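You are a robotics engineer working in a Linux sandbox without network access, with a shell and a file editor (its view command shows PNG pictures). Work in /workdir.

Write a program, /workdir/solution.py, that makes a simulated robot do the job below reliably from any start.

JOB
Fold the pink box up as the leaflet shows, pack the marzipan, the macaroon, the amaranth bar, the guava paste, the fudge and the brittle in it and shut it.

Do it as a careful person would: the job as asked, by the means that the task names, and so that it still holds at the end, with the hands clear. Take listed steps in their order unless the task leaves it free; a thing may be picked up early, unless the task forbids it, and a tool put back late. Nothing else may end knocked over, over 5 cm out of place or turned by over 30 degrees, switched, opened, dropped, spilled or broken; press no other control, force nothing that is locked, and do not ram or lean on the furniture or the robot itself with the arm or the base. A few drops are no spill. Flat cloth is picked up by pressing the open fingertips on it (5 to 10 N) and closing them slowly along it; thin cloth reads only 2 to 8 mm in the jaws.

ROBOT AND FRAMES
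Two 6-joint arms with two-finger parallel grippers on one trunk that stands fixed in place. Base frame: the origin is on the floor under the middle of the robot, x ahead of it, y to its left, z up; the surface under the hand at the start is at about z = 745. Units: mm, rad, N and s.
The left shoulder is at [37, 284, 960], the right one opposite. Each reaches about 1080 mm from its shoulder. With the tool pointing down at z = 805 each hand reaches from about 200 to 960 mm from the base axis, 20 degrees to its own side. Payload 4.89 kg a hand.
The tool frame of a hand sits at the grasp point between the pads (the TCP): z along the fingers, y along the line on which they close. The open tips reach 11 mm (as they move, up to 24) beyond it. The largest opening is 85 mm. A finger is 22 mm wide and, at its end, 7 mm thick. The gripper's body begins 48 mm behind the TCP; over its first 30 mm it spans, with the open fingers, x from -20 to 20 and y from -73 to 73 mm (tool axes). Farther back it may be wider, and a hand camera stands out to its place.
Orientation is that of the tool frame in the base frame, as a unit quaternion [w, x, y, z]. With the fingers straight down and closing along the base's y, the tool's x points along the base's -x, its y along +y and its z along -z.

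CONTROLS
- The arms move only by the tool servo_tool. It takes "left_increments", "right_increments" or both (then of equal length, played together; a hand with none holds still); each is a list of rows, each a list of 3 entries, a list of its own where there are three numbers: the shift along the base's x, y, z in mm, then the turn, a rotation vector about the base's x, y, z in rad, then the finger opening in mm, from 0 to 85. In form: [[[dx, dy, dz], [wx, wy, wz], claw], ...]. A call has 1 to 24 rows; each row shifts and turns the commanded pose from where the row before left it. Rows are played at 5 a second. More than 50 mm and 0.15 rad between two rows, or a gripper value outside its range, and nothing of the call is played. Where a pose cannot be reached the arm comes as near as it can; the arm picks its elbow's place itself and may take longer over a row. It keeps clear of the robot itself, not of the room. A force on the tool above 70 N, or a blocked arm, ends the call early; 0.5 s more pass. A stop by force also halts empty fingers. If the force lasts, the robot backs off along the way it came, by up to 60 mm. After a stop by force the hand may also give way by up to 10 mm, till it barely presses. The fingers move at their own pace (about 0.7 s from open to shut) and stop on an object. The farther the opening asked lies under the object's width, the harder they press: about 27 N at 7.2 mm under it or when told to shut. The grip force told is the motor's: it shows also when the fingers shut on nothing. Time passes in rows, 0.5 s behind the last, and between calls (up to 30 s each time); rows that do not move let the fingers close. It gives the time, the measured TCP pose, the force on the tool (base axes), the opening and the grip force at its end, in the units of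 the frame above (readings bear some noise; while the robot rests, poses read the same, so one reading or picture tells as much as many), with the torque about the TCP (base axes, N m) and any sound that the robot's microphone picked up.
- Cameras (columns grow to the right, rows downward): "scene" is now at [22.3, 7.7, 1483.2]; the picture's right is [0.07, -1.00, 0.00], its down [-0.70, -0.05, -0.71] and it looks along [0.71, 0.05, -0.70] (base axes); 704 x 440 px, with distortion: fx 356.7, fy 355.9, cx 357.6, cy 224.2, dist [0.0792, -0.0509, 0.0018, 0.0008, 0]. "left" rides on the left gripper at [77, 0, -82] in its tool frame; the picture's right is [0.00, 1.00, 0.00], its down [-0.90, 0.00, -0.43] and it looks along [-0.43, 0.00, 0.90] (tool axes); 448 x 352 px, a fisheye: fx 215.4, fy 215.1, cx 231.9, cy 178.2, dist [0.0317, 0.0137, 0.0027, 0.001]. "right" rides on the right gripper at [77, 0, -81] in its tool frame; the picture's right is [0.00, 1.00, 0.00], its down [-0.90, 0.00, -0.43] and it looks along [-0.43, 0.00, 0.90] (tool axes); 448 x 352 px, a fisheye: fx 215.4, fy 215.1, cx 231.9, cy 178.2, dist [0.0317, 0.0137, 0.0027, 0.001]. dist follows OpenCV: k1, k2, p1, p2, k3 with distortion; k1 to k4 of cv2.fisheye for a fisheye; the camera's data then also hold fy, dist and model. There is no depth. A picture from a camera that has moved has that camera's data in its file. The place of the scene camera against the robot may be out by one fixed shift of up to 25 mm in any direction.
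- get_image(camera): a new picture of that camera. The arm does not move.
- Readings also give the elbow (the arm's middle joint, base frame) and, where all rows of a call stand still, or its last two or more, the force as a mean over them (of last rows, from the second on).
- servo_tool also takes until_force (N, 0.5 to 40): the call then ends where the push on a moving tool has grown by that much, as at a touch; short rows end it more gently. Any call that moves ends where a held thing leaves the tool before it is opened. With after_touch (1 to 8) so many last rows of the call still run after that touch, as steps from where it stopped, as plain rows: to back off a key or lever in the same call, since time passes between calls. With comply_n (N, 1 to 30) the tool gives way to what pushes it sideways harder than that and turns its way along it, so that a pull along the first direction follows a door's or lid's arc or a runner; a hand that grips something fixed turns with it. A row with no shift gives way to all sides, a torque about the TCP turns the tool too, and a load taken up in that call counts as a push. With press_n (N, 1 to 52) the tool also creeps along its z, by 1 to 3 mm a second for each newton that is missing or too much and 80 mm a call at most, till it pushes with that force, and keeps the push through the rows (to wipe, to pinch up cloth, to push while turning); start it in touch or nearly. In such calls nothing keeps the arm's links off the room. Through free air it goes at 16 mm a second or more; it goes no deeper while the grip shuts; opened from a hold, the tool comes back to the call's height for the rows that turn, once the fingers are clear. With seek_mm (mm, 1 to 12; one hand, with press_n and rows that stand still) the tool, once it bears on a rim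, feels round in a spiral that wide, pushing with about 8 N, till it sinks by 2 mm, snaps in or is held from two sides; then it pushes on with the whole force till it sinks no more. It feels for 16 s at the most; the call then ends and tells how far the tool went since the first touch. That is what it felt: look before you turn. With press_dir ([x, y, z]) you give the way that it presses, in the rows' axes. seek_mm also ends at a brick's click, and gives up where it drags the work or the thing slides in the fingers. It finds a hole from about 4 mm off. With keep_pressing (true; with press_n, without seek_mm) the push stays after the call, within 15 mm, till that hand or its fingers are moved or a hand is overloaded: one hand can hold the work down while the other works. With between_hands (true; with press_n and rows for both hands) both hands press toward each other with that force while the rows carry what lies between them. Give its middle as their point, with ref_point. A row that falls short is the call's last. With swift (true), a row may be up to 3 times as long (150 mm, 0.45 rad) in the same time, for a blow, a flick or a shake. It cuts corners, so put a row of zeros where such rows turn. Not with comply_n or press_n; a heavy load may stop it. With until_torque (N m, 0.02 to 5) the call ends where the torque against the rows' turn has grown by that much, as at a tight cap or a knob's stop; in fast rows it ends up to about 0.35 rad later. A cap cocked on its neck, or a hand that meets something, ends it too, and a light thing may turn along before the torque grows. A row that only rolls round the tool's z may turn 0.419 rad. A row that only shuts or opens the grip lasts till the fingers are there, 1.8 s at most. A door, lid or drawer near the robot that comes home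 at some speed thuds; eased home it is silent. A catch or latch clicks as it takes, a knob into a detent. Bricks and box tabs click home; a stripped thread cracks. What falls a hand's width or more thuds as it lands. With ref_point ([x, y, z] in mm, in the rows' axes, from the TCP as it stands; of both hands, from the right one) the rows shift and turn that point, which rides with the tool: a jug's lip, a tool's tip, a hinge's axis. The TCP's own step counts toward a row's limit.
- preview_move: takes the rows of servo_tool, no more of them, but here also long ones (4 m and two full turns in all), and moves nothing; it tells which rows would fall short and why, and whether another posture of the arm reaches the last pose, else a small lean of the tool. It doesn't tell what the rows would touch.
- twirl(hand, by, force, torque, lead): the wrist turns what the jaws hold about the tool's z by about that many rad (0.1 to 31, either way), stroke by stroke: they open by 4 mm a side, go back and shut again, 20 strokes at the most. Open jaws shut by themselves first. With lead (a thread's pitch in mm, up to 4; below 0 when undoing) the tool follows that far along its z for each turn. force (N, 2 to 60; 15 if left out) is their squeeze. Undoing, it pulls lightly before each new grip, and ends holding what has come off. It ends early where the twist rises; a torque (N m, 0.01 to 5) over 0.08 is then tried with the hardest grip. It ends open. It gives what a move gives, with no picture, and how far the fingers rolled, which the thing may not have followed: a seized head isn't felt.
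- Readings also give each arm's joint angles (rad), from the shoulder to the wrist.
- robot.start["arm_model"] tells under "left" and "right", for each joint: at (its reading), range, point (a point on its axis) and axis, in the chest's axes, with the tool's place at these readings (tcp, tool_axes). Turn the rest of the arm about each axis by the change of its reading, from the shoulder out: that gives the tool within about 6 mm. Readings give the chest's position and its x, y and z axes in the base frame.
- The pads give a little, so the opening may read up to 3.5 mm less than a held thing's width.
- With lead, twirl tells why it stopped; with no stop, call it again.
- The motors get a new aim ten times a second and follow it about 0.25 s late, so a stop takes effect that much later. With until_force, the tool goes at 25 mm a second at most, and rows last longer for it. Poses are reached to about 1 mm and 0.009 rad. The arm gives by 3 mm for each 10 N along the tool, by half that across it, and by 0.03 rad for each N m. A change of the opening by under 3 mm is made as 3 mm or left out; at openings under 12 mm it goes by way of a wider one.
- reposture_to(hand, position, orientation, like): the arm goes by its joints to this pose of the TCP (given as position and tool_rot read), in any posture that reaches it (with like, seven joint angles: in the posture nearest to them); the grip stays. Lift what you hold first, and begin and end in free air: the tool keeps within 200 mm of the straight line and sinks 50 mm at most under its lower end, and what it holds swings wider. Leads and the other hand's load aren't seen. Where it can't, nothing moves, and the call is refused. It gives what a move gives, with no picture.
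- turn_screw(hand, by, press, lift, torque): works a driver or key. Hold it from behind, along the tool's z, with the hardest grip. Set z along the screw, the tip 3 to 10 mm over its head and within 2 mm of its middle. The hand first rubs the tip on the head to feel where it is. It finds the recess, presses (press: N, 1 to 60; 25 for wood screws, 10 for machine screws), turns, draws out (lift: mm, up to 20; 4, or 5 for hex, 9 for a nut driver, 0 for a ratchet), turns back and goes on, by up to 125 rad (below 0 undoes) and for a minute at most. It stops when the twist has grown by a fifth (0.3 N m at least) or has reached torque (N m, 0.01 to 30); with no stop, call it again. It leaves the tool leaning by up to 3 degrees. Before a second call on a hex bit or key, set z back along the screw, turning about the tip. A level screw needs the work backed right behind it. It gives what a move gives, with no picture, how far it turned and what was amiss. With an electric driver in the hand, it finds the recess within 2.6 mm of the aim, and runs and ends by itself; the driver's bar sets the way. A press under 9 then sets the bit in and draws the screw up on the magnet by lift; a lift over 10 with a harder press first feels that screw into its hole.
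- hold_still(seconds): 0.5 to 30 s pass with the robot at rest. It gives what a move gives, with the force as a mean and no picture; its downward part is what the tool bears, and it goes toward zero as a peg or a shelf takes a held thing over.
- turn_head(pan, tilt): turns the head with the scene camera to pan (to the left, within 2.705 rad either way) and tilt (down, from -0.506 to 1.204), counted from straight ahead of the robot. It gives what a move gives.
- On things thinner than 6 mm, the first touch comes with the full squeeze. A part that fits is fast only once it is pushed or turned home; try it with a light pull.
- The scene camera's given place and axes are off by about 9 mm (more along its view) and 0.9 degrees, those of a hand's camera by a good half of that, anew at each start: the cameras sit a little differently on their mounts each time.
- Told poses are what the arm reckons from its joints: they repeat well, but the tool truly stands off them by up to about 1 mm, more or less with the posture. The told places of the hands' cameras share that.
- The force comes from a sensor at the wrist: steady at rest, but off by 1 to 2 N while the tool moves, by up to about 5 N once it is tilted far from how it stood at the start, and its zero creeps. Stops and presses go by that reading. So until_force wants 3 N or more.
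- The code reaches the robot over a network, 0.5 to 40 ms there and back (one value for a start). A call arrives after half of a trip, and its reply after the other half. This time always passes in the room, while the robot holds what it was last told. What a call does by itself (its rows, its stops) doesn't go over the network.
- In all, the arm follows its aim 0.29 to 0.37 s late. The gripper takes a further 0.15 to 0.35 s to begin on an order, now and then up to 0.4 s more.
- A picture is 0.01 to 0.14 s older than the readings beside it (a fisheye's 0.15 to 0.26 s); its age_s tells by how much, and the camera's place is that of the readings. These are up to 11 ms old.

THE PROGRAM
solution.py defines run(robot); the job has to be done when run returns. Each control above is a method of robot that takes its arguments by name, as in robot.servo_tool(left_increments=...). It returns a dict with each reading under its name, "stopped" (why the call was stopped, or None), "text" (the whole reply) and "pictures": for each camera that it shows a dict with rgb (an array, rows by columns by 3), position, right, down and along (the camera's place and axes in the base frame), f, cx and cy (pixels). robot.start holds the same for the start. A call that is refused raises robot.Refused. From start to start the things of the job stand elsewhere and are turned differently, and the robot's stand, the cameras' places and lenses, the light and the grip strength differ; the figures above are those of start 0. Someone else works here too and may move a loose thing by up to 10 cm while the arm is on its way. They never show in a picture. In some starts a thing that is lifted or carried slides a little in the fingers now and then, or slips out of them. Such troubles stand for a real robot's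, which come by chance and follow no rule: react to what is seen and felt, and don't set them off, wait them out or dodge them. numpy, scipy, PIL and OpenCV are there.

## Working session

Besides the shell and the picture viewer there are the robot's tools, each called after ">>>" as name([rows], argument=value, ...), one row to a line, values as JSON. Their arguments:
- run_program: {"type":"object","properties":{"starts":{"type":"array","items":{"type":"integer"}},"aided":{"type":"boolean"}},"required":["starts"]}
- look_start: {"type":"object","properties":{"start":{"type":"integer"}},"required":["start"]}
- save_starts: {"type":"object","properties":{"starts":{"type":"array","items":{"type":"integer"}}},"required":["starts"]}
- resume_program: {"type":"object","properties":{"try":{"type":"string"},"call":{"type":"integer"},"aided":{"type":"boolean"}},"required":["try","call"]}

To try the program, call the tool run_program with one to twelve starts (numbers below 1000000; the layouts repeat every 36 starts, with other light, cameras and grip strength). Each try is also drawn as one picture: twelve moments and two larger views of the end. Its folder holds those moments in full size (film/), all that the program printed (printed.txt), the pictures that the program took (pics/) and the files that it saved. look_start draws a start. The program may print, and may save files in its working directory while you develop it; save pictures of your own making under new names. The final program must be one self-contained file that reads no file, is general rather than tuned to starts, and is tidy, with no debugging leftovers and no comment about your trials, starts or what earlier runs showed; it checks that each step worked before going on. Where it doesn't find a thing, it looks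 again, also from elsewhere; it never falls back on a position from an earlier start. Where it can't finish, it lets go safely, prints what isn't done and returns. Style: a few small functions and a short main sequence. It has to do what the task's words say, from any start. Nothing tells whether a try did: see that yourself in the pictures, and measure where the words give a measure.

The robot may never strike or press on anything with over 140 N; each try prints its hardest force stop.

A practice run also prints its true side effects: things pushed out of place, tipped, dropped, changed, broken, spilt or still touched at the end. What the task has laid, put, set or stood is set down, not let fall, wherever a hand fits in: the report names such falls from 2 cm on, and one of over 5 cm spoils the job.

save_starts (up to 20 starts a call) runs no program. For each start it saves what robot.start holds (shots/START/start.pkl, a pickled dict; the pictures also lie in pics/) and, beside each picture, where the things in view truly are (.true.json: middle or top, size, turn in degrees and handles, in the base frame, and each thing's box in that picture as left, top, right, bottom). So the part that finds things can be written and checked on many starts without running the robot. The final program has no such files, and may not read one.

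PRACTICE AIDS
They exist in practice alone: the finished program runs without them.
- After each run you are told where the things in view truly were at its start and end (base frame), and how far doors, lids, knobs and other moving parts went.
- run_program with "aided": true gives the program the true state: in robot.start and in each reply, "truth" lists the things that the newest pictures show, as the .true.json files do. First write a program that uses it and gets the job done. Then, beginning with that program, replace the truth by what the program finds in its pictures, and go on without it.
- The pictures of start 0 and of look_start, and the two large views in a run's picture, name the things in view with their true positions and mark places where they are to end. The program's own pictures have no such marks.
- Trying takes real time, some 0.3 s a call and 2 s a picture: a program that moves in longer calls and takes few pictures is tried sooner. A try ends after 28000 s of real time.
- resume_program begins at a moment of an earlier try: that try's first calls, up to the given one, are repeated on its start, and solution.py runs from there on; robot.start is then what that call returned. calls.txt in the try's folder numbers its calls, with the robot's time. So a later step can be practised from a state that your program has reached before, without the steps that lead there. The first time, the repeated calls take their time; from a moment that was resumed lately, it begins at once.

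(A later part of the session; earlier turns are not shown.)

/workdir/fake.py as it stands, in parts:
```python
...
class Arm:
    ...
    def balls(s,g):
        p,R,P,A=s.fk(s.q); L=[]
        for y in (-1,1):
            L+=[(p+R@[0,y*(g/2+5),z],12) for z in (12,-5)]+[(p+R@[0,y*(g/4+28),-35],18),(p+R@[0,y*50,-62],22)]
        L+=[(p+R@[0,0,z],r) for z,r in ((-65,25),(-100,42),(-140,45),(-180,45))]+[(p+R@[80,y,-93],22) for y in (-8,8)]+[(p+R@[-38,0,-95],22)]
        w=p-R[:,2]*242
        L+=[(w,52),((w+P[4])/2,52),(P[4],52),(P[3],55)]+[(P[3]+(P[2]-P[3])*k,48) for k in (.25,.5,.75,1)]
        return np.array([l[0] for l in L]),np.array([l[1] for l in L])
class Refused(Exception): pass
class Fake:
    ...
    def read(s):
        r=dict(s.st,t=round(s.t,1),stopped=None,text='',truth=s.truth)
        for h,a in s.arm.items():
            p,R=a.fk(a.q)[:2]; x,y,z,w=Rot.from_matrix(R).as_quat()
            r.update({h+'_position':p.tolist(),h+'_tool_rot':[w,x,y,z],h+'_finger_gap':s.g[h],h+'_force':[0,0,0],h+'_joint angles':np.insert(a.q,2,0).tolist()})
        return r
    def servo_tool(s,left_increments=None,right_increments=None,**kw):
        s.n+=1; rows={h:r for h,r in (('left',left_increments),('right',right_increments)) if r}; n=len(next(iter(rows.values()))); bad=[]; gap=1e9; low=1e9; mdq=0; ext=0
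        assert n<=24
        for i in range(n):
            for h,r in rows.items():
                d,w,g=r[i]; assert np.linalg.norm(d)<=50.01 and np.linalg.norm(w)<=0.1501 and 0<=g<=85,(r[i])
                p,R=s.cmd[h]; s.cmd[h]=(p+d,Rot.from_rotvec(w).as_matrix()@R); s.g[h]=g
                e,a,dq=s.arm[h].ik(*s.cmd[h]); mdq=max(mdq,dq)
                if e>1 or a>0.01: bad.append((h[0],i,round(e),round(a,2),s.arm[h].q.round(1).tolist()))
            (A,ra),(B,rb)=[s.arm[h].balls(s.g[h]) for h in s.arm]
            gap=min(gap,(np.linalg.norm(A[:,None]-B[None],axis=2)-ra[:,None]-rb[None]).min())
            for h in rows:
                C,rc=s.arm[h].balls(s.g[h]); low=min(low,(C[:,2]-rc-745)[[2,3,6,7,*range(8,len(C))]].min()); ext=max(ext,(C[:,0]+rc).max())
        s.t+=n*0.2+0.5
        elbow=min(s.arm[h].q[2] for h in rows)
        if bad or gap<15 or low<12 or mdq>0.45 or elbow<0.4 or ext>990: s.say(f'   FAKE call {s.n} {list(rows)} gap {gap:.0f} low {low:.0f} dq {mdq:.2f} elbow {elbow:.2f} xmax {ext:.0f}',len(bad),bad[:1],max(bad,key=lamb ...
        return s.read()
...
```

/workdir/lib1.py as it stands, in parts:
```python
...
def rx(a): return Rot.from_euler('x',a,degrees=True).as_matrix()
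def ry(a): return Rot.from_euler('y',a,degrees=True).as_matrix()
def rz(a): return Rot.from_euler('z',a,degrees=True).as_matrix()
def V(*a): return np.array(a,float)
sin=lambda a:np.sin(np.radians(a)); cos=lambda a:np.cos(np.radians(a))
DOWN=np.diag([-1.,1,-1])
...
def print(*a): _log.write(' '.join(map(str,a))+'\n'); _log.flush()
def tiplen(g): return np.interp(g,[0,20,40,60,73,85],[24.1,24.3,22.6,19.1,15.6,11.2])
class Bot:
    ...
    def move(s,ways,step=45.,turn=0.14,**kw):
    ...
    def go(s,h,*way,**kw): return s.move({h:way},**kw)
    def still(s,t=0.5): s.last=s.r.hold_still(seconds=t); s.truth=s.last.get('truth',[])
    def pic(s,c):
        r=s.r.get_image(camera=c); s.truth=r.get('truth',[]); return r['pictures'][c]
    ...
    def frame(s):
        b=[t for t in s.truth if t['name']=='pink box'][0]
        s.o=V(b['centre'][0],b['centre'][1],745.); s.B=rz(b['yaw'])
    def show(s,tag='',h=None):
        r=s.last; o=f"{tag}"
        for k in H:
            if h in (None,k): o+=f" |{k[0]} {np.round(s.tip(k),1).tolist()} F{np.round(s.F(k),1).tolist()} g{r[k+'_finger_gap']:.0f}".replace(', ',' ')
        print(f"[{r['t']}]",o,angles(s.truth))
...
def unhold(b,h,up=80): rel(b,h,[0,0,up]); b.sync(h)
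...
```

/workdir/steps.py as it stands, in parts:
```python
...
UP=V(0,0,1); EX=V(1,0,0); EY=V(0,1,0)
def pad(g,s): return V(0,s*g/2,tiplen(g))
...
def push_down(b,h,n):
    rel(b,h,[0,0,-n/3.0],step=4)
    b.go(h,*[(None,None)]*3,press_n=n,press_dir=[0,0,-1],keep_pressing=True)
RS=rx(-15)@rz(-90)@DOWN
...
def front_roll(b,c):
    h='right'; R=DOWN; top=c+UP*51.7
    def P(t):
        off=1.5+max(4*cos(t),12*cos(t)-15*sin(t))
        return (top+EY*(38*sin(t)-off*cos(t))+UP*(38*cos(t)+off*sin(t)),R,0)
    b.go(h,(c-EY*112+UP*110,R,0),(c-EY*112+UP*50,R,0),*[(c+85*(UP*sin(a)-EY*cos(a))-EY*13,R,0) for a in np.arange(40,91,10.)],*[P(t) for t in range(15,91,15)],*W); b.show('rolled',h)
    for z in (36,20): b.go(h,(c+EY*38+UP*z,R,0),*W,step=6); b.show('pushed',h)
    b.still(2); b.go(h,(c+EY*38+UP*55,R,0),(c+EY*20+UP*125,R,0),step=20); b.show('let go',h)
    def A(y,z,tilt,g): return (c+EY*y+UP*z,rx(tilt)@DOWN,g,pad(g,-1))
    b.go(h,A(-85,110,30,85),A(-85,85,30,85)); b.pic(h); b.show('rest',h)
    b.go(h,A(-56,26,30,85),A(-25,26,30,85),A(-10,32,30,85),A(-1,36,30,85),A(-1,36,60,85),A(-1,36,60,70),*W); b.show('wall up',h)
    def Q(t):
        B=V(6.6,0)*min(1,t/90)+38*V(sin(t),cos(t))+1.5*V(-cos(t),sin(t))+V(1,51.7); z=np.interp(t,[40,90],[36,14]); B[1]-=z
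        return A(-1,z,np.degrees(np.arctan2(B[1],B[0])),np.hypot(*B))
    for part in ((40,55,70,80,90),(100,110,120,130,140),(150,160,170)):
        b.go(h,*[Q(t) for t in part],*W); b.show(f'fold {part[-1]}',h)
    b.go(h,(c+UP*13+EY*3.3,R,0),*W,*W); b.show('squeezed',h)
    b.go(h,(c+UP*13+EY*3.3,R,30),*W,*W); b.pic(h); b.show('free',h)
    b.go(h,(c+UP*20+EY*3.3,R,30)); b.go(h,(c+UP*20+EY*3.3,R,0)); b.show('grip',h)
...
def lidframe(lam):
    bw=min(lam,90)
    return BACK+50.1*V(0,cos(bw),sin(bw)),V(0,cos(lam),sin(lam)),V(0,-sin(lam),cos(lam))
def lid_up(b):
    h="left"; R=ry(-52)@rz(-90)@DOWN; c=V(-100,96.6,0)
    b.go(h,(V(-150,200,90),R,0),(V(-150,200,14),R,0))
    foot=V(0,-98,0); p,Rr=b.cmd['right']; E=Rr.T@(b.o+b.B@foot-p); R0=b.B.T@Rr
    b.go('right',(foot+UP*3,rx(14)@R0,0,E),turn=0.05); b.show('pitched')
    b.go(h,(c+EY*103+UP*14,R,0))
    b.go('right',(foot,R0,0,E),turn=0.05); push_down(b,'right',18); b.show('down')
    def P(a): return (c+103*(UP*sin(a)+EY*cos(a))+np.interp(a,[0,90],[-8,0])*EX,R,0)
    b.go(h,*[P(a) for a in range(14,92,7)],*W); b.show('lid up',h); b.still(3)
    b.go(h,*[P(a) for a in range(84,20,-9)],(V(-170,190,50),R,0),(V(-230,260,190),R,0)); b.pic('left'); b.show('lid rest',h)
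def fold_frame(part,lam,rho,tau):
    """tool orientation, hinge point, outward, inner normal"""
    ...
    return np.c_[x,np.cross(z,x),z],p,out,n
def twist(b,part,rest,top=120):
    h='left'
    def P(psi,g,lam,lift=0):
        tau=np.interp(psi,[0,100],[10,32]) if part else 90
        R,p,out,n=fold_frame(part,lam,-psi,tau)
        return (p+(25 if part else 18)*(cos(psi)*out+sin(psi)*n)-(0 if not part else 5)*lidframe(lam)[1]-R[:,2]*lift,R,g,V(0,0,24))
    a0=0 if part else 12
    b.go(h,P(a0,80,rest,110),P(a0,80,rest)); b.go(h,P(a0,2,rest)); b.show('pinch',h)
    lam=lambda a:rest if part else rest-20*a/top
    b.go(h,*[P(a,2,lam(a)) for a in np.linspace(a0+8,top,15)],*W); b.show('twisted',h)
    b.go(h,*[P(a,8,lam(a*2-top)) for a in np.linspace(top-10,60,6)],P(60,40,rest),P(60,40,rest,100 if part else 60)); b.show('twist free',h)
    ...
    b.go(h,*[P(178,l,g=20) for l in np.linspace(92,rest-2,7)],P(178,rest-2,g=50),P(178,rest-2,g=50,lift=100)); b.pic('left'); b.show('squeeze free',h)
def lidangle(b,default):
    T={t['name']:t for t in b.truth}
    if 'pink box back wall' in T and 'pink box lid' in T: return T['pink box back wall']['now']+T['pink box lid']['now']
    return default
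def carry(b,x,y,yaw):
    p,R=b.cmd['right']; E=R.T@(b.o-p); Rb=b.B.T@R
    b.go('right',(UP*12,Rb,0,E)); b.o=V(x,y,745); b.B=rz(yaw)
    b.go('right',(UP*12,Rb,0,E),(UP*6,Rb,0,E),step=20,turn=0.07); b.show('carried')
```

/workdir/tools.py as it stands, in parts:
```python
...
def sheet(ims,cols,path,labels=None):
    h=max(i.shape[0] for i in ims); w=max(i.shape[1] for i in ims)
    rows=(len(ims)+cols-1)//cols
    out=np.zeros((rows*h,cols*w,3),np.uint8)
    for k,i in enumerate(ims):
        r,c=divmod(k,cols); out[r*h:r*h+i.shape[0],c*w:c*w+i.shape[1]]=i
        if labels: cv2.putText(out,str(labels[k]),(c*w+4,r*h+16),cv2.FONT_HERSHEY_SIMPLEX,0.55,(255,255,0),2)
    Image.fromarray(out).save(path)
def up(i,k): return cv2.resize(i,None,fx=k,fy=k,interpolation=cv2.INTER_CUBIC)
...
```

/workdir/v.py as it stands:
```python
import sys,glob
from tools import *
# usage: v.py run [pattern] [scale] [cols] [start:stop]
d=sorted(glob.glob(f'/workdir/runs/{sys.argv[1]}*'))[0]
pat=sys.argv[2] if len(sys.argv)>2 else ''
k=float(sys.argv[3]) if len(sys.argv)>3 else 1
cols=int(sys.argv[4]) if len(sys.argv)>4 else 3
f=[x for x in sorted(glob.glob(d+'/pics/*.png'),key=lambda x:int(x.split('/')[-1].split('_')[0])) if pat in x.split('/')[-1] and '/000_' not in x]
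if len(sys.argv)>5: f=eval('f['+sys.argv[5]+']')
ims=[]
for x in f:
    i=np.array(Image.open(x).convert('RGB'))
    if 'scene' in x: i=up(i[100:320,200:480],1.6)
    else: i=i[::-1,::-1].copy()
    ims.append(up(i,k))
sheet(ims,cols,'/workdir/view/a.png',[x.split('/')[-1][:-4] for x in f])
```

```bash
cd /workdir; ./L 020 | cut -c1-230
```

```text
/workdir/runs/020_start72 2
[105.3] side grip |l [-91.6 35.3 15.4] F[-0.2 -1.0 -0.3] g3 box 749 204 y-8 lbe=83 lfe=87 ls=90 rfe=86 
[107.6] side hold |l [-91.4 35.3 15.3] F[-4.9 -2.2 18.9] g3 box 749 204 y-8 lbe=83 lfe=87 ls=90 rfe=86 
   resync left [-0.4 -0.  -2.2] 0.005
[111.6] box lifted |l [-92.0 34.9 47.8] F[0.3 -1.1 -0.3] g3 |r [-0.5 -188.2 55.2] F[-0.2 0.4 0.1] g61 box 748 204 y-8 z765.0 t8 lbe=83 lfe=87 ls=82 rfe=86 
[113.2] under |r [-0.2 -164.6 21.8] F[0.3 -2.3 0.0] g61 box 748 205 y-8 z765.0 t8 fw=1 lbe=83 lfe=87 ls=82 rfe=86 
[116.8] box down |l [-91.0 35.3 15.3] F[-4.2 -1.9 17.4] g3 |r [-0.6 -164.5 22.2] F[-0.0 -1.2 -1.2] g61 box 750 204 y-8 fw=7 iw=3 lbe=83 lfe=87 ls=90 rfe=86 wt=3 
[119.6] front up |r [-1.0 -68.7 86.8] F[0.2 -2.1 1.5] g61 box 750 204 y-8 fw=84 iw=5 lbe=83 lfe=89 ls=90 rfe=88 wt=6 
[122.1] front rest |r [-0.5 -176.8 109.7] F[-0.1 -0.0 -0.1] g61 box 750 204 y-8 fw=39 iw=1 lbe=83 lfe=87 ls=90 rfe=86 wt=1 
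[126.1] rolled |r [-0.2 -59.6 56.3] F[-0.3 -3.2 6.4] g0 box 750 204 y-8 fw=91 iw=27 lbe=83 lfe=105 ls=90 rfe=98 rs=84 wt=63 
[127.8] pushed |r [-0.4 -58.7 38.8] F[0.4 -0.1 4.9] g0 box 750 204 y-8 fw=91 iw=54 lbe=83 lfe=92 ls=90 rfe=94 rs=87 wt=69 
[129.4] pushed |r [-0.6 -57.5 22.1] F[1.4 1.1 3.9] g0 box 750 204 y-8 fw=88 iw=53 lbe=83 lfe=90 ls=90 rfe=90 rs=89 wt=90 
[133.9] let go |r [-0.1 -77.3 125.0] F[0.4 -0.6 -0.2] g0 box 750 204 y-8 fw=49 iw=28 lbe=83 lfe=87 ls=90 rfe=86 wt=49 
   resync right [-0.9 -0.8  1.8] 0.002
[136.4] rest |r [-0.9 -145.6 108.0] F[-0.0 -0.5 -0.4] g85 box 750 204 y-8 fw=49 iw=28 lbe=83 lfe=87 ls=90 rfe=86 wt=49 
[139.5] wall up |r [0.7 -81.6 65.7] F[-0.6 -3.2 -0.7] g71 box 751 204 y-8 fw=84 iw=28 lbe=83 lfe=89 ls=90 rfe=88 wt=48 
[141.6] fold 90 |r [0.5 -75.4 34.1] F[-0.3 -0.3 2.7] g60 box 751 204 y-8 fw=85 iw=42 lbe=83 lfe=89 ls=90 rfe=93 wt=57 
STOPPED stopped in row 6 (right hand): the held thing left the tool; the comma
[144.5] fold 140 |r [0.2 -81.1 20.1] F[1.1 1.1 2.9] g36 box 751 205 y-8 fw=88 iw=51 lbe=83 lfe=90 ls=90 rfe=89 wt=89 
[146.1] fold 170 |r [-0.6 -87.0 16.6] F[0.1 5.0 4.1] g21 box 751 204 y-8 fw=89 iw=69 lbe=83 lfe=90 ls=90 rfe=90 wt=92 
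[147.8] squeezed |r [-0.7 -88.7 16.8] F[-1.5 10.6 7.4] g21 box 751 202 y-8 fw=89 iw=70 lbe=83 lfe=90 ls=90 rfe=90 wt=91 
[150.2] free |r [-0.8 -92.5 13.7] F[-0.7 2.4 2.3] g30 box 751 202 y-8 fw=89 iw=71 lbe=83 lfe=90 ls=90 rfe=90 wt=90 
[152.6] grip |r [-1.0 -92.3 19.8] F[-1.7 1.7 0.5] g16 box 750 201 y-9 fw=89 iw=90 lbe=83 lfe=90 ls=90 rfe=90 wt=78 
[161.2] carried |l [-45.1 277.2 199.4] F[-1.7 -0.8 -0.8] g0 |r [0.9 -93.3 25.8] F[-0.1 -0.1 0.1] g9 box 728 191 y22 fw=90 iw=110 lbe=83 lfe=90 ls=88 rfe=90 rs=88 wt=70 
[164.7] pitched |l [-149.9 200.2 13.4] F[-0.2 0.2 -0.1] g0 |r [0.0 -100.4 28.6] F[-0.2 0.3 -0.9] g9 box 729 185 y22 z778.0 t14 fw=90 iw=110 lfe=90 ls=88 rfe=90 rs=88 wt=70 
   resync right [ 0.7 -0.2  0.2] 0.022
[169.7] down |l [-99.5 199.8 13.7] F[-1.4 -0.4 -2.6] g0 |r [1.6 -92.8 20.1] F[-0.4 0.5 17.1] g10 box 730 193 y20 z751.0 t3 fw=90 iw=108 lbe=83 lfe=90 llw=4 ls=88 rfe=90 wt=72 
[173.1] lid up |l [-99.9 95.4 102.6] F[-1.7 3.4 -1.1] g0 box 731 192 y21 z750.0 t2 fw=90 iw=106 lbe=90 lfe=90 llw=4 ls=89 rfe=90 wt=74 
   resync left [ 21.1 -24.2 -46. ] 0.002
[180.7] lid rest |l [-208.9 235.8 144.0] F[-0.4 0.4 -0.8] g0 box 730 191 y21 fw=90 iw=105 lfe=90 llw=2 ls=89 rfe=90 rs=89 wt=75 
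rest 44
[189.0] pinch |l [-113.3 237.7 137.2] F[-2.2 -2.6 -0.3] g3 box 730 191 y21 fw=90 iw=104 lfe=90 ls=89 rfe=90 wt=76 
[197.2] twisted |l [-75.3 221.5 153.0] F[1.5 -3.4 0.4] g3 box 726 191 y23 fw=90 iw=103 lfe=90 llw=118 lid=5 rfe=90 wt=78 
[202.3] twist free |l [-119.8 265.3 241.9] F[-1.7 -1.3 -0.6] g40 box 728 191 y22 fw=90 iw=102 lfe=90 ls=89 rfe=90 rs=89 wt=78 
[209.6] caught |l [-97.8 82.9 196.1] F[-2.0 -0.8 -0.8] g80 box 729 189 y22 fw=90 iw=101 lfe=90 llw=60 lid=7 lf=-55 rfe=90 wt=79 
   NOTE ['heard: click, click']
[213.8] squeezed |l [-68.4 90.8 196.7] F[-2.8 0.7 -0.5] g6 box 730 192 y21 z748.0 t1 fw=90 iw=100 lfe=90 llw=172 lid=4 lf=-52 rfe=90 wt=80 
[222.4] squeeze free |l [-68.1 299.9 216.3] F[-2.2 -1.6 -1.0] g51 box 731 193 y20 fw=90 iw=100 lfe=90 ls=89 lf=-52 rfe=90 rs=89 wt=80 
[226.3] pinch |l [110.8 236.3 137.8] F[-2.5 -3.3 0.0] g3 box 730 193 y21 fw=90 iw=100 lfe=90 lf=-52 rfe=90 rlw=-1 wt=80 
[233.6] twisted |l [74.7 222.1 154.5] F[3.1 0.6 4.1] g4 box 724 191 y24 fw=90 iw=100 lfe=90 lid=9 lf=-52 rfe=90 rlw=118 wt=80 
[238.1] twist free |l [119.3 264.8 242.6] F[-1.5 -1.6 -0.1] g40 box 726 191 y23 fw=90 iw=100 lfe=90 ls=89 rfe=90 rlw=61 rs=89 wt=80 
[246.2] caught |l [96.3 83.6 196.4] F[-0.9 -1.6 -0.5] g80 box 727 191 y23 fw=90 iw=100 lfe=90 ls=89 rfe=90 rlw=61 rs=89 wt=80 
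[251.3] squeezed |l [66.2 90.5 196.8] F[0.6 -1.0 0.9] g3 box 727 191 y22 fw=90 iw=100 lfe=90 ls=89 rfe=90 rlw=61 rs=89 wt=80 
[259.9] squeeze free |l [66.2 299.6 217.1] F[-2.0 -3.8 1.0] g50 box 727 191 y22 fw=90 iw=100 lfe=90 ls=89 lf=-54 rfe=90 rs=89 wt=80 
   resync left [-1.  -0.9  1.1] 0.006
[263.6] pinch |l [-0.2 274.2 178.4] F[-1.7 -2.1 -0.3] g1 box 727 191 y22 fw=90 iw=100 lfe=90 ls=89 lf=-54 rfe=90 rs=89 wt=80 
[267.7] twisted |l [0.1 295.3 107.0] F[3.6 1.0 1.7] g1 box 727 191 y22 fw=90 iw=100 lfe=90 llw=101 lid=-2 lf=-54 rfe=90 wt=80 
[270.7] twist free |l [-0.2 245.5 240.6] F[1.0 -0.1 0.1] g40 box 727 191 y22 fw=90 iw=100 lfe=90 ls=89 lf=-54 rfe=90 rs=89 wt=80 
[278.0] caught |l [1.6 80.7 253.2] F[1.3 10.2 37.4] g80 box 730 186 y22 fw=90 iw=100 lfe=90 ls=89 lid=-20 lf=-117 rfe=90 wt=80 
[282.3] squeezed |l [0.3 91.5 205.5] F[0.3 -0.2 0.0] g3 box 729 189 y22 fw=90 iw=100 lbe=83 lfe=90 ls=89 rfe=90 rs=89 wt=80 
[290.9] squeeze free |l [0.3 307.3 222.7] F[-2.4 -3.3 0.0] g50 box 729 189 y22 fw=90 iw=100 lbe=83 lfe=90 ls=89 rfe=90 rs=89 wt=80 
[290.9] end |l [0.3 307.3 222.7] F[-2.4 -3.3 0.0] g50 |r [1.7 -95.2 14.7] F[0.1 -5.6 16.4] g9 box 729 189 y22 fw=90 iw=100 lbe=83 lfe=90 ls=89 rbe=84 rs=89 wt=80 
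```

```bash
cd /workdir
python3 v.py 020 '' 1 3; ls runs/020_start72/pics; cat runs/020_start72/calls.txt | cut -c1-100 | sed -n '40,70p'
```

```text
071_right.json
071_right.png
080_right.json
080_right.png
100_left.json
100_left.png
115_left.json
115_left.png
128_left.json
128_left.png
140_left.json
140_left.png
141_scene.json
141_scene.png
40 114.5 s servo_tool
41 115.5 s servo_tool
42 116.8 s servo_tool
43 119.6 s servo_tool
44 122.1 s servo_tool
45 126.1 s servo_tool
46 127.8 s servo_tool
47 129.4 s servo_tool
48 131.9 s hold_still
49 133.9 s servo_tool
50 136.4 s servo_tool
51 136.4 s get_image
52 139.5 s servo_tool
53 141.6 s servo_tool
54 143.5 s servo_tool
55 144.5 s servo_tool
56 146.1 s servo_tool
57 147.8 s servo_tool
58 150.2 s servo_tool
59 150.3 s get_image
60 151.1 s servo_tool
61 152.6 s servo_tool
62 154.8 s servo_tool
63 155.8 s servo_tool
64 157.9 s servo_tool
65 158.8 s servo_tool
66 161.2 s servo_tool
67 163.0 s servo_tool
68 164.7 s servo_tool
69 165.7 s servo_tool
70 167.4 s servo_tool
```

View /workdir/view/a.png

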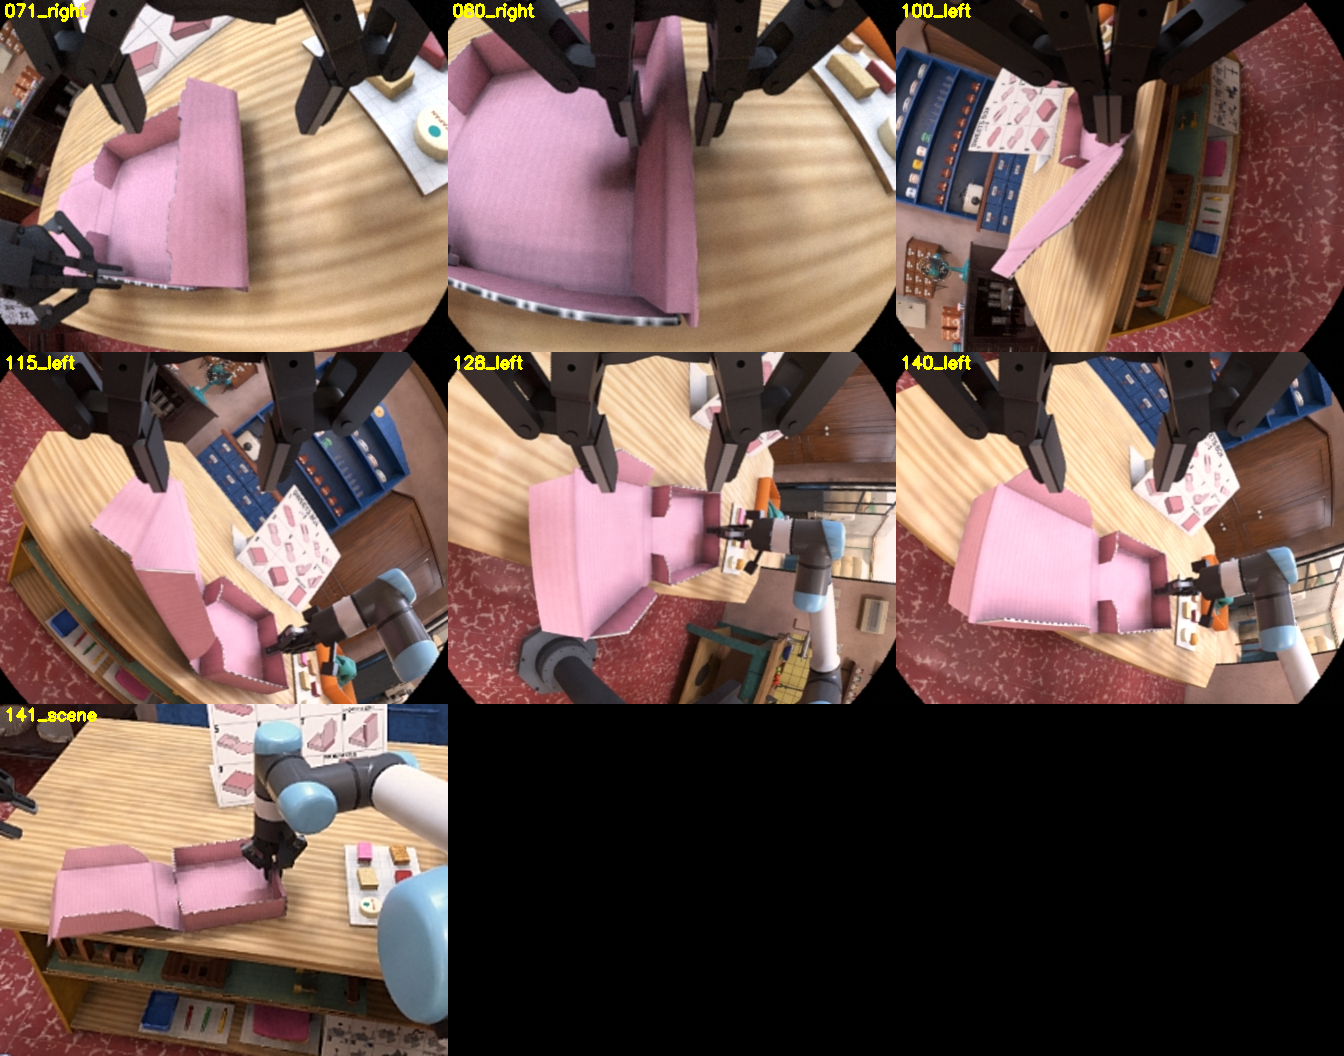

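View /workdir/runs/020_start72/film.png

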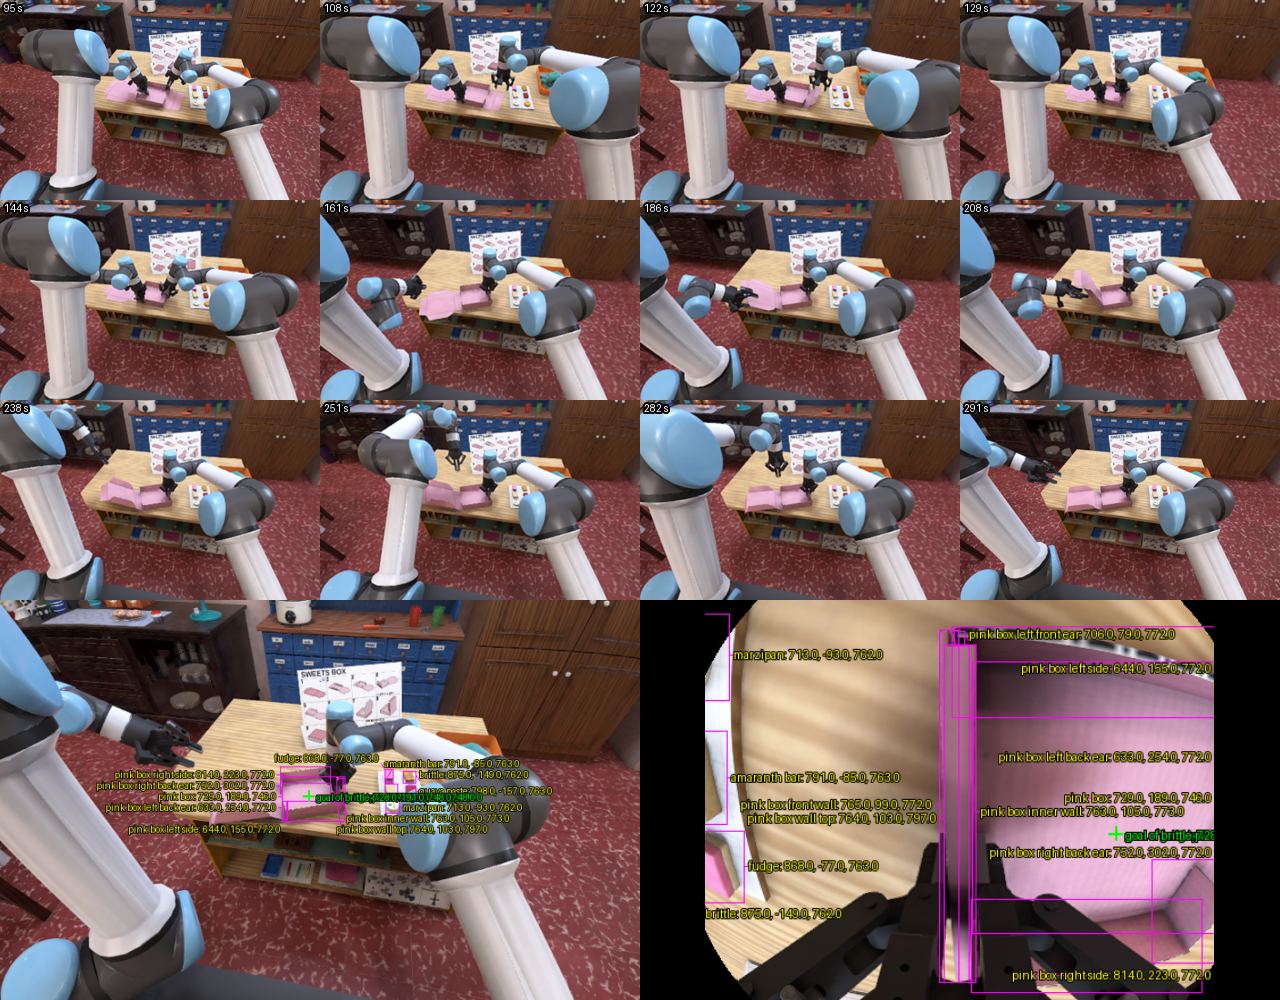

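```bash
cd /workdir; python3 -c "
from tools import *
import glob
f=sorted(glob.glob('runs/020_start72/film/*.png'))[5:11]
print(Image.open(f[0]).size)
ims=[np.array(Image.open(x).convert('RGB')) for x in f]
h,w=ims[0].shape[:2]
sheet([up(i[int(h*.25):int(h*.7),int(w*.15):int(w*.62)],2) for i in ims],3,'view/a.png',[x[-12:-4] for x in f])
"; sed -n '70,100p' runs/020_start72/calls.txt | tr '\n' ';'
```

```text
(640, 400)
70 167.4 s servo_tool;71 168.4 s servo_tool;72 169.7 s servo_tool;73 173.1 s servo_tool;74 176.6 s hold_still;75 180.7 s servo_tool;76 180.8 s get_image;77 186.1 s servo_tool;78 189.0 s servo_tool;79 195.3 s servo_tool;80 197.2 s servo_tool;81 202.3 s servo_tool;82 207.7 s servo_tool;83 209.6 s servo_tool;84 213.8 s servo_tool;85 218.3 s hold_still;86 222.4 s servo_tool;87 222.4 s get_image;88 224.7 s servo_tool;89 226.3 s servo_tool;90 231.8 s servo_tool;91 233.6 s servo_tool;92 238.1 s servo_tool;93 243.5 s servo_tool;94 246.2 s servo_tool;95 251.3 s servo_tool;96 255.8 s hold_still;97 259.9 s servo_tool;98 259.9 s get_image;99 262.2 s servo_tool;100 263.6 s servo_tool;
```

View /workdir/view/a.png

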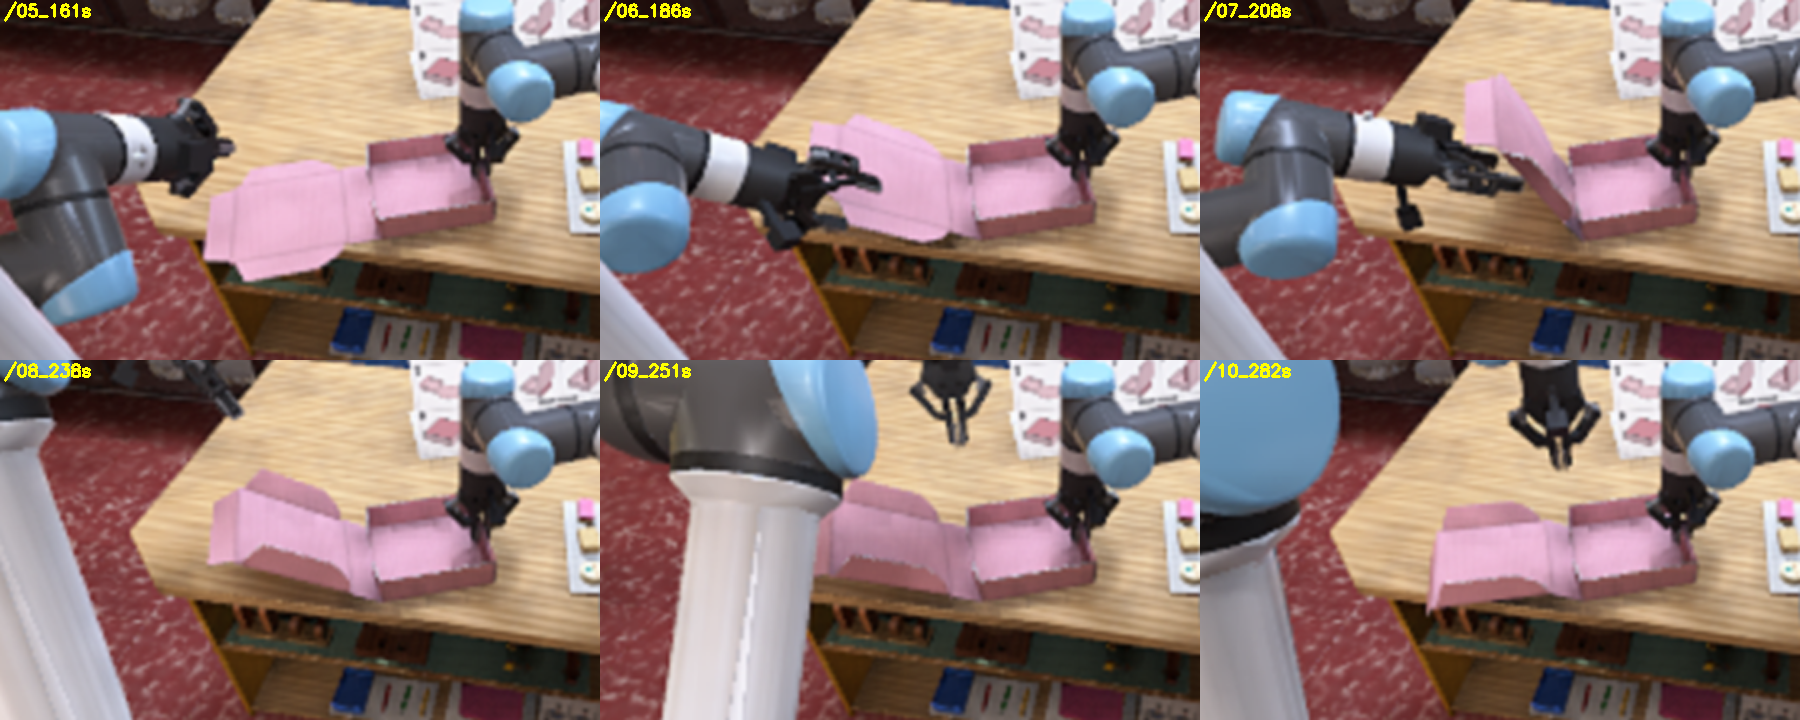

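```bash
cd /workdir; python3 - <<'EOF'
s=open('steps.py').read()
old=s[s.index("    for part in ((40,55,70,80,90)"):s.index("BACK=V(")]
new='''    b.go(h,*[Q(t) for t in (40,55,70,80,90)],*W); b.show('fold 90',h)
def front_lock(b,c):
    h='right'; R=DOWN
    def A(y,z,tilt,g): return (c+EY*y+UP*z,rx(tilt)@DOWN,g,pad(g,-1))
    def Q(t):
        B=V(6.6,0)*min(1,t/90)+38*V(sin(t),cos(t))+1.5*V(-cos(t),sin(t))+V(1,51.7); z=np.interp(t,[40,90],[36,14]); B[1]-=z
        return A(-1,z,np.degrees(np.arctan2(B[1],B[0])),np.hypot(*B))
    b.go(h,*[Q(t) for t in (100,110,120,130,140,148)],*W); b.show('fold 148',h)
    b.go(h,A(-1.5,18,4,26),A(-1.5,21,0,22),A(-1.5,24,0,18),A(-1.5,26,0,14),*W,*W); b.show('gap 14',h)
    b.go(h,A(-1.5,26,0,10.5),*W,*W); b.show('gap 10.5',h)
    b.go(h,A(-1.5,18,0,10.5),*W,step=2); b.show('drag',h)
    b.go(h,(c+UP*18+EY*3.3,R,0),*W,*W); b.show('clamped',h)
def press_top(b):
    h='left'; R=rx(-42)@rz(-90)@DOWN; p=V(62,-92,56); E=V(11,0,24)*V(-1,1,1)
    b.go(h,(None,None,40),*W,*W); unhold(b,h,70)
    E=V(11,0,24) if R[2,0]<0 else V(-11,0,24)
    b.go(h,(V(0,20,130),R,0,E),(p+V(0,30,40),R,0,E),(p+UP*8,R,0,E),(p,R,0,E),*W)
    for z in (4,8,12,16): b.go(h,(p-UP*z,R,0,E),*W,step=2); b.show('top',h)
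    b.go(h,(p+UP*8,R,0,E),(p+V(0,60,60),R,0,E)); b.show('top free',h)
'''
s=s.replace(old,new)
old=s[s.index("def twist("):s.index("def lidangle(")]
new='''def twist(b,part,rest,top):
    h='left'
    def P(psi,g,lam,lift=0):
        tau=np.interp(psi,[0,100],[10,32]) if part else 90
        R,p,out,n=fold_frame(part,lam,-psi,tau)
        return (p+(25 if part else 18)*(cos(psi)*out+sin(psi)*n)-(0 if not part else 5)*lidframe(lam)[1]-R[:,2]*lift,R,g,V(0,0,24))
    b.go(h,P(0,80,rest-3,125),P(0,80,rest-3)); b.go(h,P(0,80,rest),P(0,2,rest)); b.show('pinch',h)
    lam=lambda a:rest if part else rest-20*a/top
    b.go(h,*[P(a,2,lam(a)) for a in np.linspace(8,top,int(top/8))],*W); b.show('twisted',h)
    e=0.585*(top-15)
    b.go(h,*[P(a,8,lam(a+(a-top)*top/(top-e)-(a-top))+6*(top-a)/(top-e)) for a in np.linspace(top-8,e,6)],P(e,40,rest+3),P(e,40,rest+3,100 if part else 60)); b.pic(h); b.show('twist free',h)
def squeeze(b,part,top,wait=3):
    h='left'; r=30
    def P(psi,lam,more=0,lift=0,aside=0,g=None):
        rho=90-psi/2; R,p,out,n=fold_frame(part,lam,rho,np.clip(lam-15,0,30) if part else 90)
        if not part: R=rx(min(0,lam-70)*0.6)@R
        k=1 if R[:,1]@(sin(rho)*out+cos(rho)*n)<0 else -1
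        g=min(85,g if g is not None else 2*r*cos(psi/2)+3*sin(psi/2)+more)
        return (p-r*out-1.5*n+out*aside+lidframe(lam)[1]*lift,R,g,V(11*part,k*g/2,tiplen(g)))
    if part: b.go(h,P(50,40,30,130,80),P(50,20,30,60,90),P(50,20,30,0,50),*[P(50,l,30) for l in np.linspace(20,92,10)])
    else: b.go(h,P(50,40,30,150),P(50,22,30,130),P(50,22,30),*[P(50,l,30) for l in np.linspace(22,92,10)])
    b.show('caught',h)
    b.go(h,P(50,92,12),*[P(a,92) for a in np.linspace(50,top,12)],*W,*W); b.show('squeezed',h)
    b.still(wait)
    b.go(h,*[P(a,92) for a in np.linspace(top-10,90,5)],*[P(90,l,15) for l in np.linspace(85,34,7)],P(90,34,15,100,40 if part else 0),P(90,50,15,140,40 if part else 0)); b.pic('left'); b.show('squeeze free',h)
def shut(b):
    b.go('right',(None,None,40),*W,*W); unhold(b,'right',70)
    RS_=rx(50)@rz(-90)@DOWN
    b.go('right',(V(0,-150,100),RS_,0),(V(0,-125,25),RS_,0),(V(0,-106,22),RS_,0)); b.show('stop','right')
    h='left'
    def P(lam,off=0):
        H_,u,n=lidframe(lam); R=rx(np.interp(lam,[20,90,180],[-95,-65,-15]))@DOWN
        return (H_+u*110-n*(5+off),R,0)
    b.go(h,(V(0,420,200),P(20)[1],0),(V(0,400,70),P(20)[1],0),*[P(l) for l in range(20,91,10)],*W); b.show('upright',h)
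    for part in ((100,110,120,130),(140,150),(160,165),(170,175),(180,)):
        b.go(h,*[P(l) for l in part],*W); b.pic('scene'); b.show(f'shut {part[-1]}')
    b.go(h,P(180,-7),*W); b.pic('scene'); b.show('pressed'); b.still(3)
    b.go(h,P(180,30),P(180,100),step=8); b.pic('scene'); b.show('let go'); b.still(5); b.pic('left'); b.show('later')
'''
s=s.replace(old,new)
s=s.replace("""    b.go(h,*[P(a) for a in range(84,20,-9)],(V(-170,190,50),R,0),(V(-230,260,190),R,0)); b.pic('left'); b.show('lid rest',h)""","""    b.go(h,*[P(a) for a in range(84,25,-9)],(V(-170,190,50),R,0),(V(-200,230,140),R,0)); b.pic('left'); b.show('lid rest',h)""")
s=s.replace("""    b.go('right',(foot,R0,0,E),turn=0.05); push_down(b,'right',18); b.show('down')
    def P(a): return (c+103*(UP*sin(a)+EY*cos(a))+np.interp(a,[0,90],[-8,0])*EX,R,0)
    b.go(h,*[P(a) for a in range(14,92,7)],*W)""","""    b.go('right',(foot,R0,0,E),turn=0.05); b.show('down')
    def P(a): return (c+103*(UP*sin(a)+EY*cos(a))+np.interp(a,[0,90],[-8,0])*EX,R,0)
    b.go(h,*[P(a) for a in (14,21,28,35)],*W); b.show('broken'); push_down(b,'right',18)
    b.go(h,*[P(a) for a in range(42,92,7)],*W)""")
open('steps.py','w').write(s)
EOF
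cat > exp.py <<'EOF'
def run(robot):
    b=Bot(robot); b.frame()
    FAKE=hasattr(robot,'arm')
    if FAKE:
        b.move({'left':[(V(-91.5,35,16),RS,0)],'right':[([0,-75,34],rx(40)@DOWN,60)]})
    front_lock(b,V(0,-96.6,0)); press_top(b)
    b.go('left',(V(-200,200,200),ry(-52)@rz(-90)@DOWN,0))
    if not FAKE: b.frame()
    carry(b,*POSE)
    if not FAKE: b.frame()
    lid_up(b)
    rest=lidangle(b,44); print('rest',rest)
    for part,t1,t2 in ((-1,100,160),(1,100,160),(0,110,165)):
        twist(b,part,rest,t1); squeeze(b,part,t2); rest=lidangle(b,rest)
    if not FAKE: b.frame()
    shut(b); b.show('end')
POSE=(725,190,22)
EOF
sed -i "s/o+=f\"{''.join(w\[0\] for w in t\['name'\].split()\[2:\]) if t\['name'\]!='pink box lid' else 'lid'}={t\['now'\]:.0f} \"/o+=f\"{''.join(w[0] for w in t['name'].split()[2:]) if t['name']!='pink box lid' else 'lid'}={t['now']:.0f} \"/" lib1.py
cat lib1.py steps.py exp.py > solution.py; python3 fake.py 2>&1 | cut -c1-250 | head -30
```

```text
fold 148; gap 14; gap 10.5; drag; clamped; 
    FAKE call 9 ['left'] gap -18 low 75 dq 0.11 elbow 1.26 xmax 877 0 [] 

    FAKE call 10 ['left'] gap -21 low 71 dq 0.00 elbow 1.26 xmax 873 0 [] 
top; 
    FAKE call 11 ['left'] gap -25 low 67 dq 0.00 elbow 1.26 xmax 873 0 [] 
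top; 
    FAKE call 12 ['left'] gap -28 low 63 dq 0.00 elbow 1.26 xmax 873 0 [] 
top; 
    FAKE call 13 ['left'] gap -30 low 59 dq 0.00 elbow 1.26 xmax 873 0 [] 
top; 
    FAKE call 14 ['left'] gap -11 low 83 dq 0.09 elbow 1.22 xmax 880 0 [] 
top free; carried; 
    FAKE call 18 ['left'] gap 253 low 6 dq 0.27 elbow 2.55 xmax 562 0 [] 
pitched; 
    FAKE call 20 ['left'] gap 260 low 6 dq 0.05 elbow 2.46 xmax 564 0 [] 
down; broken; lid up; lid rest; pinch; twisted; twist free; 
    FAKE call 32 ['left'] gap 277 low 8 dq 0.28 elbow 2.40 xmax 586 0 [] 
caught; squeezed; 
    FAKE call 35 ['left'] gap 79 low 74 dq 0.53 elbow 2.44 xmax 638 0 [] 
squeeze free; pinch; twisted; twist free; caught; squeezed; squeeze free; pinch; twisted; twist free; 
    FAKE call 49 ['left'] gap 210 low -171 dq 0.26 elbow 1.12 xmax 694 0 [] 

    FAKE call 50 ['left'] gap 80 low -203 dq 0.54 elbow 1.95 xmax 719 0 [] 
caught; squeezed; 
    FAKE call 52 ['left'] gap 72 low -54 dq 0.45 elbow 1.43 xmax 742 0 [] 

    FAKE call 53 ['left'] gap 355 low 2 dq 0.18 elbow 1.60 xmax 619 0 [] 
squeeze free; stop; 
    FAKE call 57 ['left'] gap 221 low -28 dq 0.30 elbow 2.03 xmax 704 0 [] 
```

```bash
cd /workdir; python3 - <<'EOF'
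s=open('fake.py').read()
s=s.replace("""            gap=min(gap,(np.linalg.norm(A[:,None]-B[None],axis=2)-ra[:,None]-rb[None]).min())""","""            D=np.linalg.norm(A[:,None]-B[None],axis=2)-ra[:,None]-rb[None]
            if D.min()<gap: gap=D.min(); who=[NAMES[k] for k in np.unravel_index(D.argmin(),D.shape)]""")
s=s.replace("""                C,rc=s.arm[h].balls(s.g[h]); low=min(low,(C[:,2]-rc-745)[[2,3,6,7,*range(8,len(C))]].min()); ext=max(ext,(C[:,0]+rc).max())""","""                C,rc=s.arm[h].balls(s.g[h]); z=C[:,2]-rc-745; z[[0,1,4,5]]=999; ext=max(ext,(C[:,0]+rc).max())
                if z.min()<low: low=z.min(); lowest=NAMES[z.argmin()]""")
s=s.replace("gap {gap:.0f} low {low:.0f}","gap {gap:.0f} {who} low {low:.0f} {lowest}")
s=s.replace("class Refused","NAMES='tip pad link knuckle tip pad link knuckle palm body body2 body3 cam cam block w3 w23 w2 w1 fore fore fore elbow'.split()\nclass Refused")
s=s.replace("(p+R@[0,y*(g/4+28),-35],18),(p+R@[0,y*50,-62],22)]","(p+R@[0,y*(g*0.42+26),-38],15),(p+R@[0,y*(50+g*0.08),-68],16)]")
open('fake.py','w').write(s)
s=open('steps.py').read()
s=s.replace("if not part: R=rx(min(0,lam-70)*0.6)@R","if not part: R=rx(max(0,rho-lam+3))@R")
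s=s.replace("return (p-r*out-1.5*n+out*aside+lidframe(lam)[1]*lift,R,g,V(11*part,k*g/2,tiplen(g)))","return (p-r*out-1.5*n+out*aside+(lidframe(lam)[1] if part else -R[:,2])*lift,R,g,V(11*part,k*g/2,tiplen(g)))")
s=s.replace("else: b.go(h,P(50,40,30,150),P(50,22,30,130),P(50,22,30),*[P(50,l,30) for l in np.linspace(22,92,10)])","else: b.go(h,(V(0,400,290),rx(-50)@DOWN,85),P(50,42,30,140),P(50,26,30,120),P(50,26,30),*[P(50,l,30) for l in np.linspace(26,92,10)])")
s=s.replace("P(90,34,15,100,40 if part else 0),P(90,50,15,140,40 if part else 0))","P(90,34,35,100,40 if part else 0),P(90,50,35,140,40 if part else 0))")
s=s.replace("R=rx(np.interp(lam,[20,90,180],[-95,-65,-15]))@DOWN\n        return (H_+u*110-n*(5+off),R,0)","R=rx(np.interp(lam,[28,90,180],[-85,-65,-15]))@DOWN\n        return (H_+u*165-n*(5+off),R,0)")
s=s.replace("b.go(h,(V(0,420,200),P(20)[1],0),(V(0,400,70),P(20)[1],0),*[P(l) for l in range(20,91,10)],*W)","b.go(h,(V(0,400,200),P(28)[1],0),(V(0,390,100),P(28)[1],0),*[P(l) for l in np.linspace(28,90,8)],*W)")
open('steps.py','w').write(s)
EOF
cat lib1.py steps.py exp.py > solution.py; python3 fake.py 2>&1 | cut -c1-250 | head -30
```

```text
fold 148; gap 14; gap 10.5; drag; clamped; 
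    FAKE call 9 ['left'] gap -7 ['knuckle', 'knuckle'] low 75 cam dq 0.11 elbow 1.26 xmax 872 0 [] 

    FAKE call 10 ['left'] gap -10 ['knuckle', 'knuckle'] low 71 cam dq 0.00 elbow 1.26 xmax 868 0 [] 
top; 
    FAKE call 11 ['left'] gap -13 ['knuckle', 'knuckle'] low 67 cam dq 0.00 elbow 1.26 xmax 868 0 [] 
top; 
    FAKE call 12 ['left'] gap -16 ['knuckle', 'knuckle'] low 63 cam dq 0.00 elbow 1.26 xmax 868 0 [] 
top; 
    FAKE call 13 ['left'] gap -18 ['knuckle', 'knuckle'] low 59 cam dq 0.00 elbow 1.26 xmax 868 0 [] 
top; 
    FAKE call 14 ['left'] gap -2 ['knuckle', 'body'] low 83 cam dq 0.09 elbow 1.22 xmax 875 0 [] 
top free; carried; pitched; down; broken; lid up; lid rest; pinch; twisted; twist free; 
    FAKE call 32 ['left'] gap 283 ['tip', 'knuckle'] low 8 cam dq 0.28 elbow 2.40 xmax 586 0 [] 
caught; squeezed; 
    FAKE call 35 ['left'] gap 85 ['knuckle', 'w2'] low 74 cam dq 0.53 elbow 2.46 xmax 638 0 [] 
squeeze free; pinch; twisted; twist free; caught; squeezed; squeeze free; pinch; twisted; twist free; 
    FAKE call 50 ['left'] gap 80 ['tip', 'w3'] low 162 link dq 0.72 elbow 1.95 xmax 719 0 [] 
caught; squeezed; squeeze free; stop; upright; shut 130; shut 150; shut 165; shut 175; 
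    FAKE call 62 ['left'] gap 14 ['knuckle', 'cam'] low 95 link dq 0.04 elbow 1.50 xmax 796 0 [] 
shut 180; 
    FAKE call 63 ['left'] gap 15 ['knuckle', 'cam'] low 88 link dq 0.01 elbow 1.51 xmax 796 0 [] 
pressed; 
    FAKE call 64 ['left'] gap 14 ['knuckle', 'cam'] low 95 link dq 0.02 elbow 1.42 xmax 796 0 [] 
let go; later; end; 
time 171.00000000000009
```

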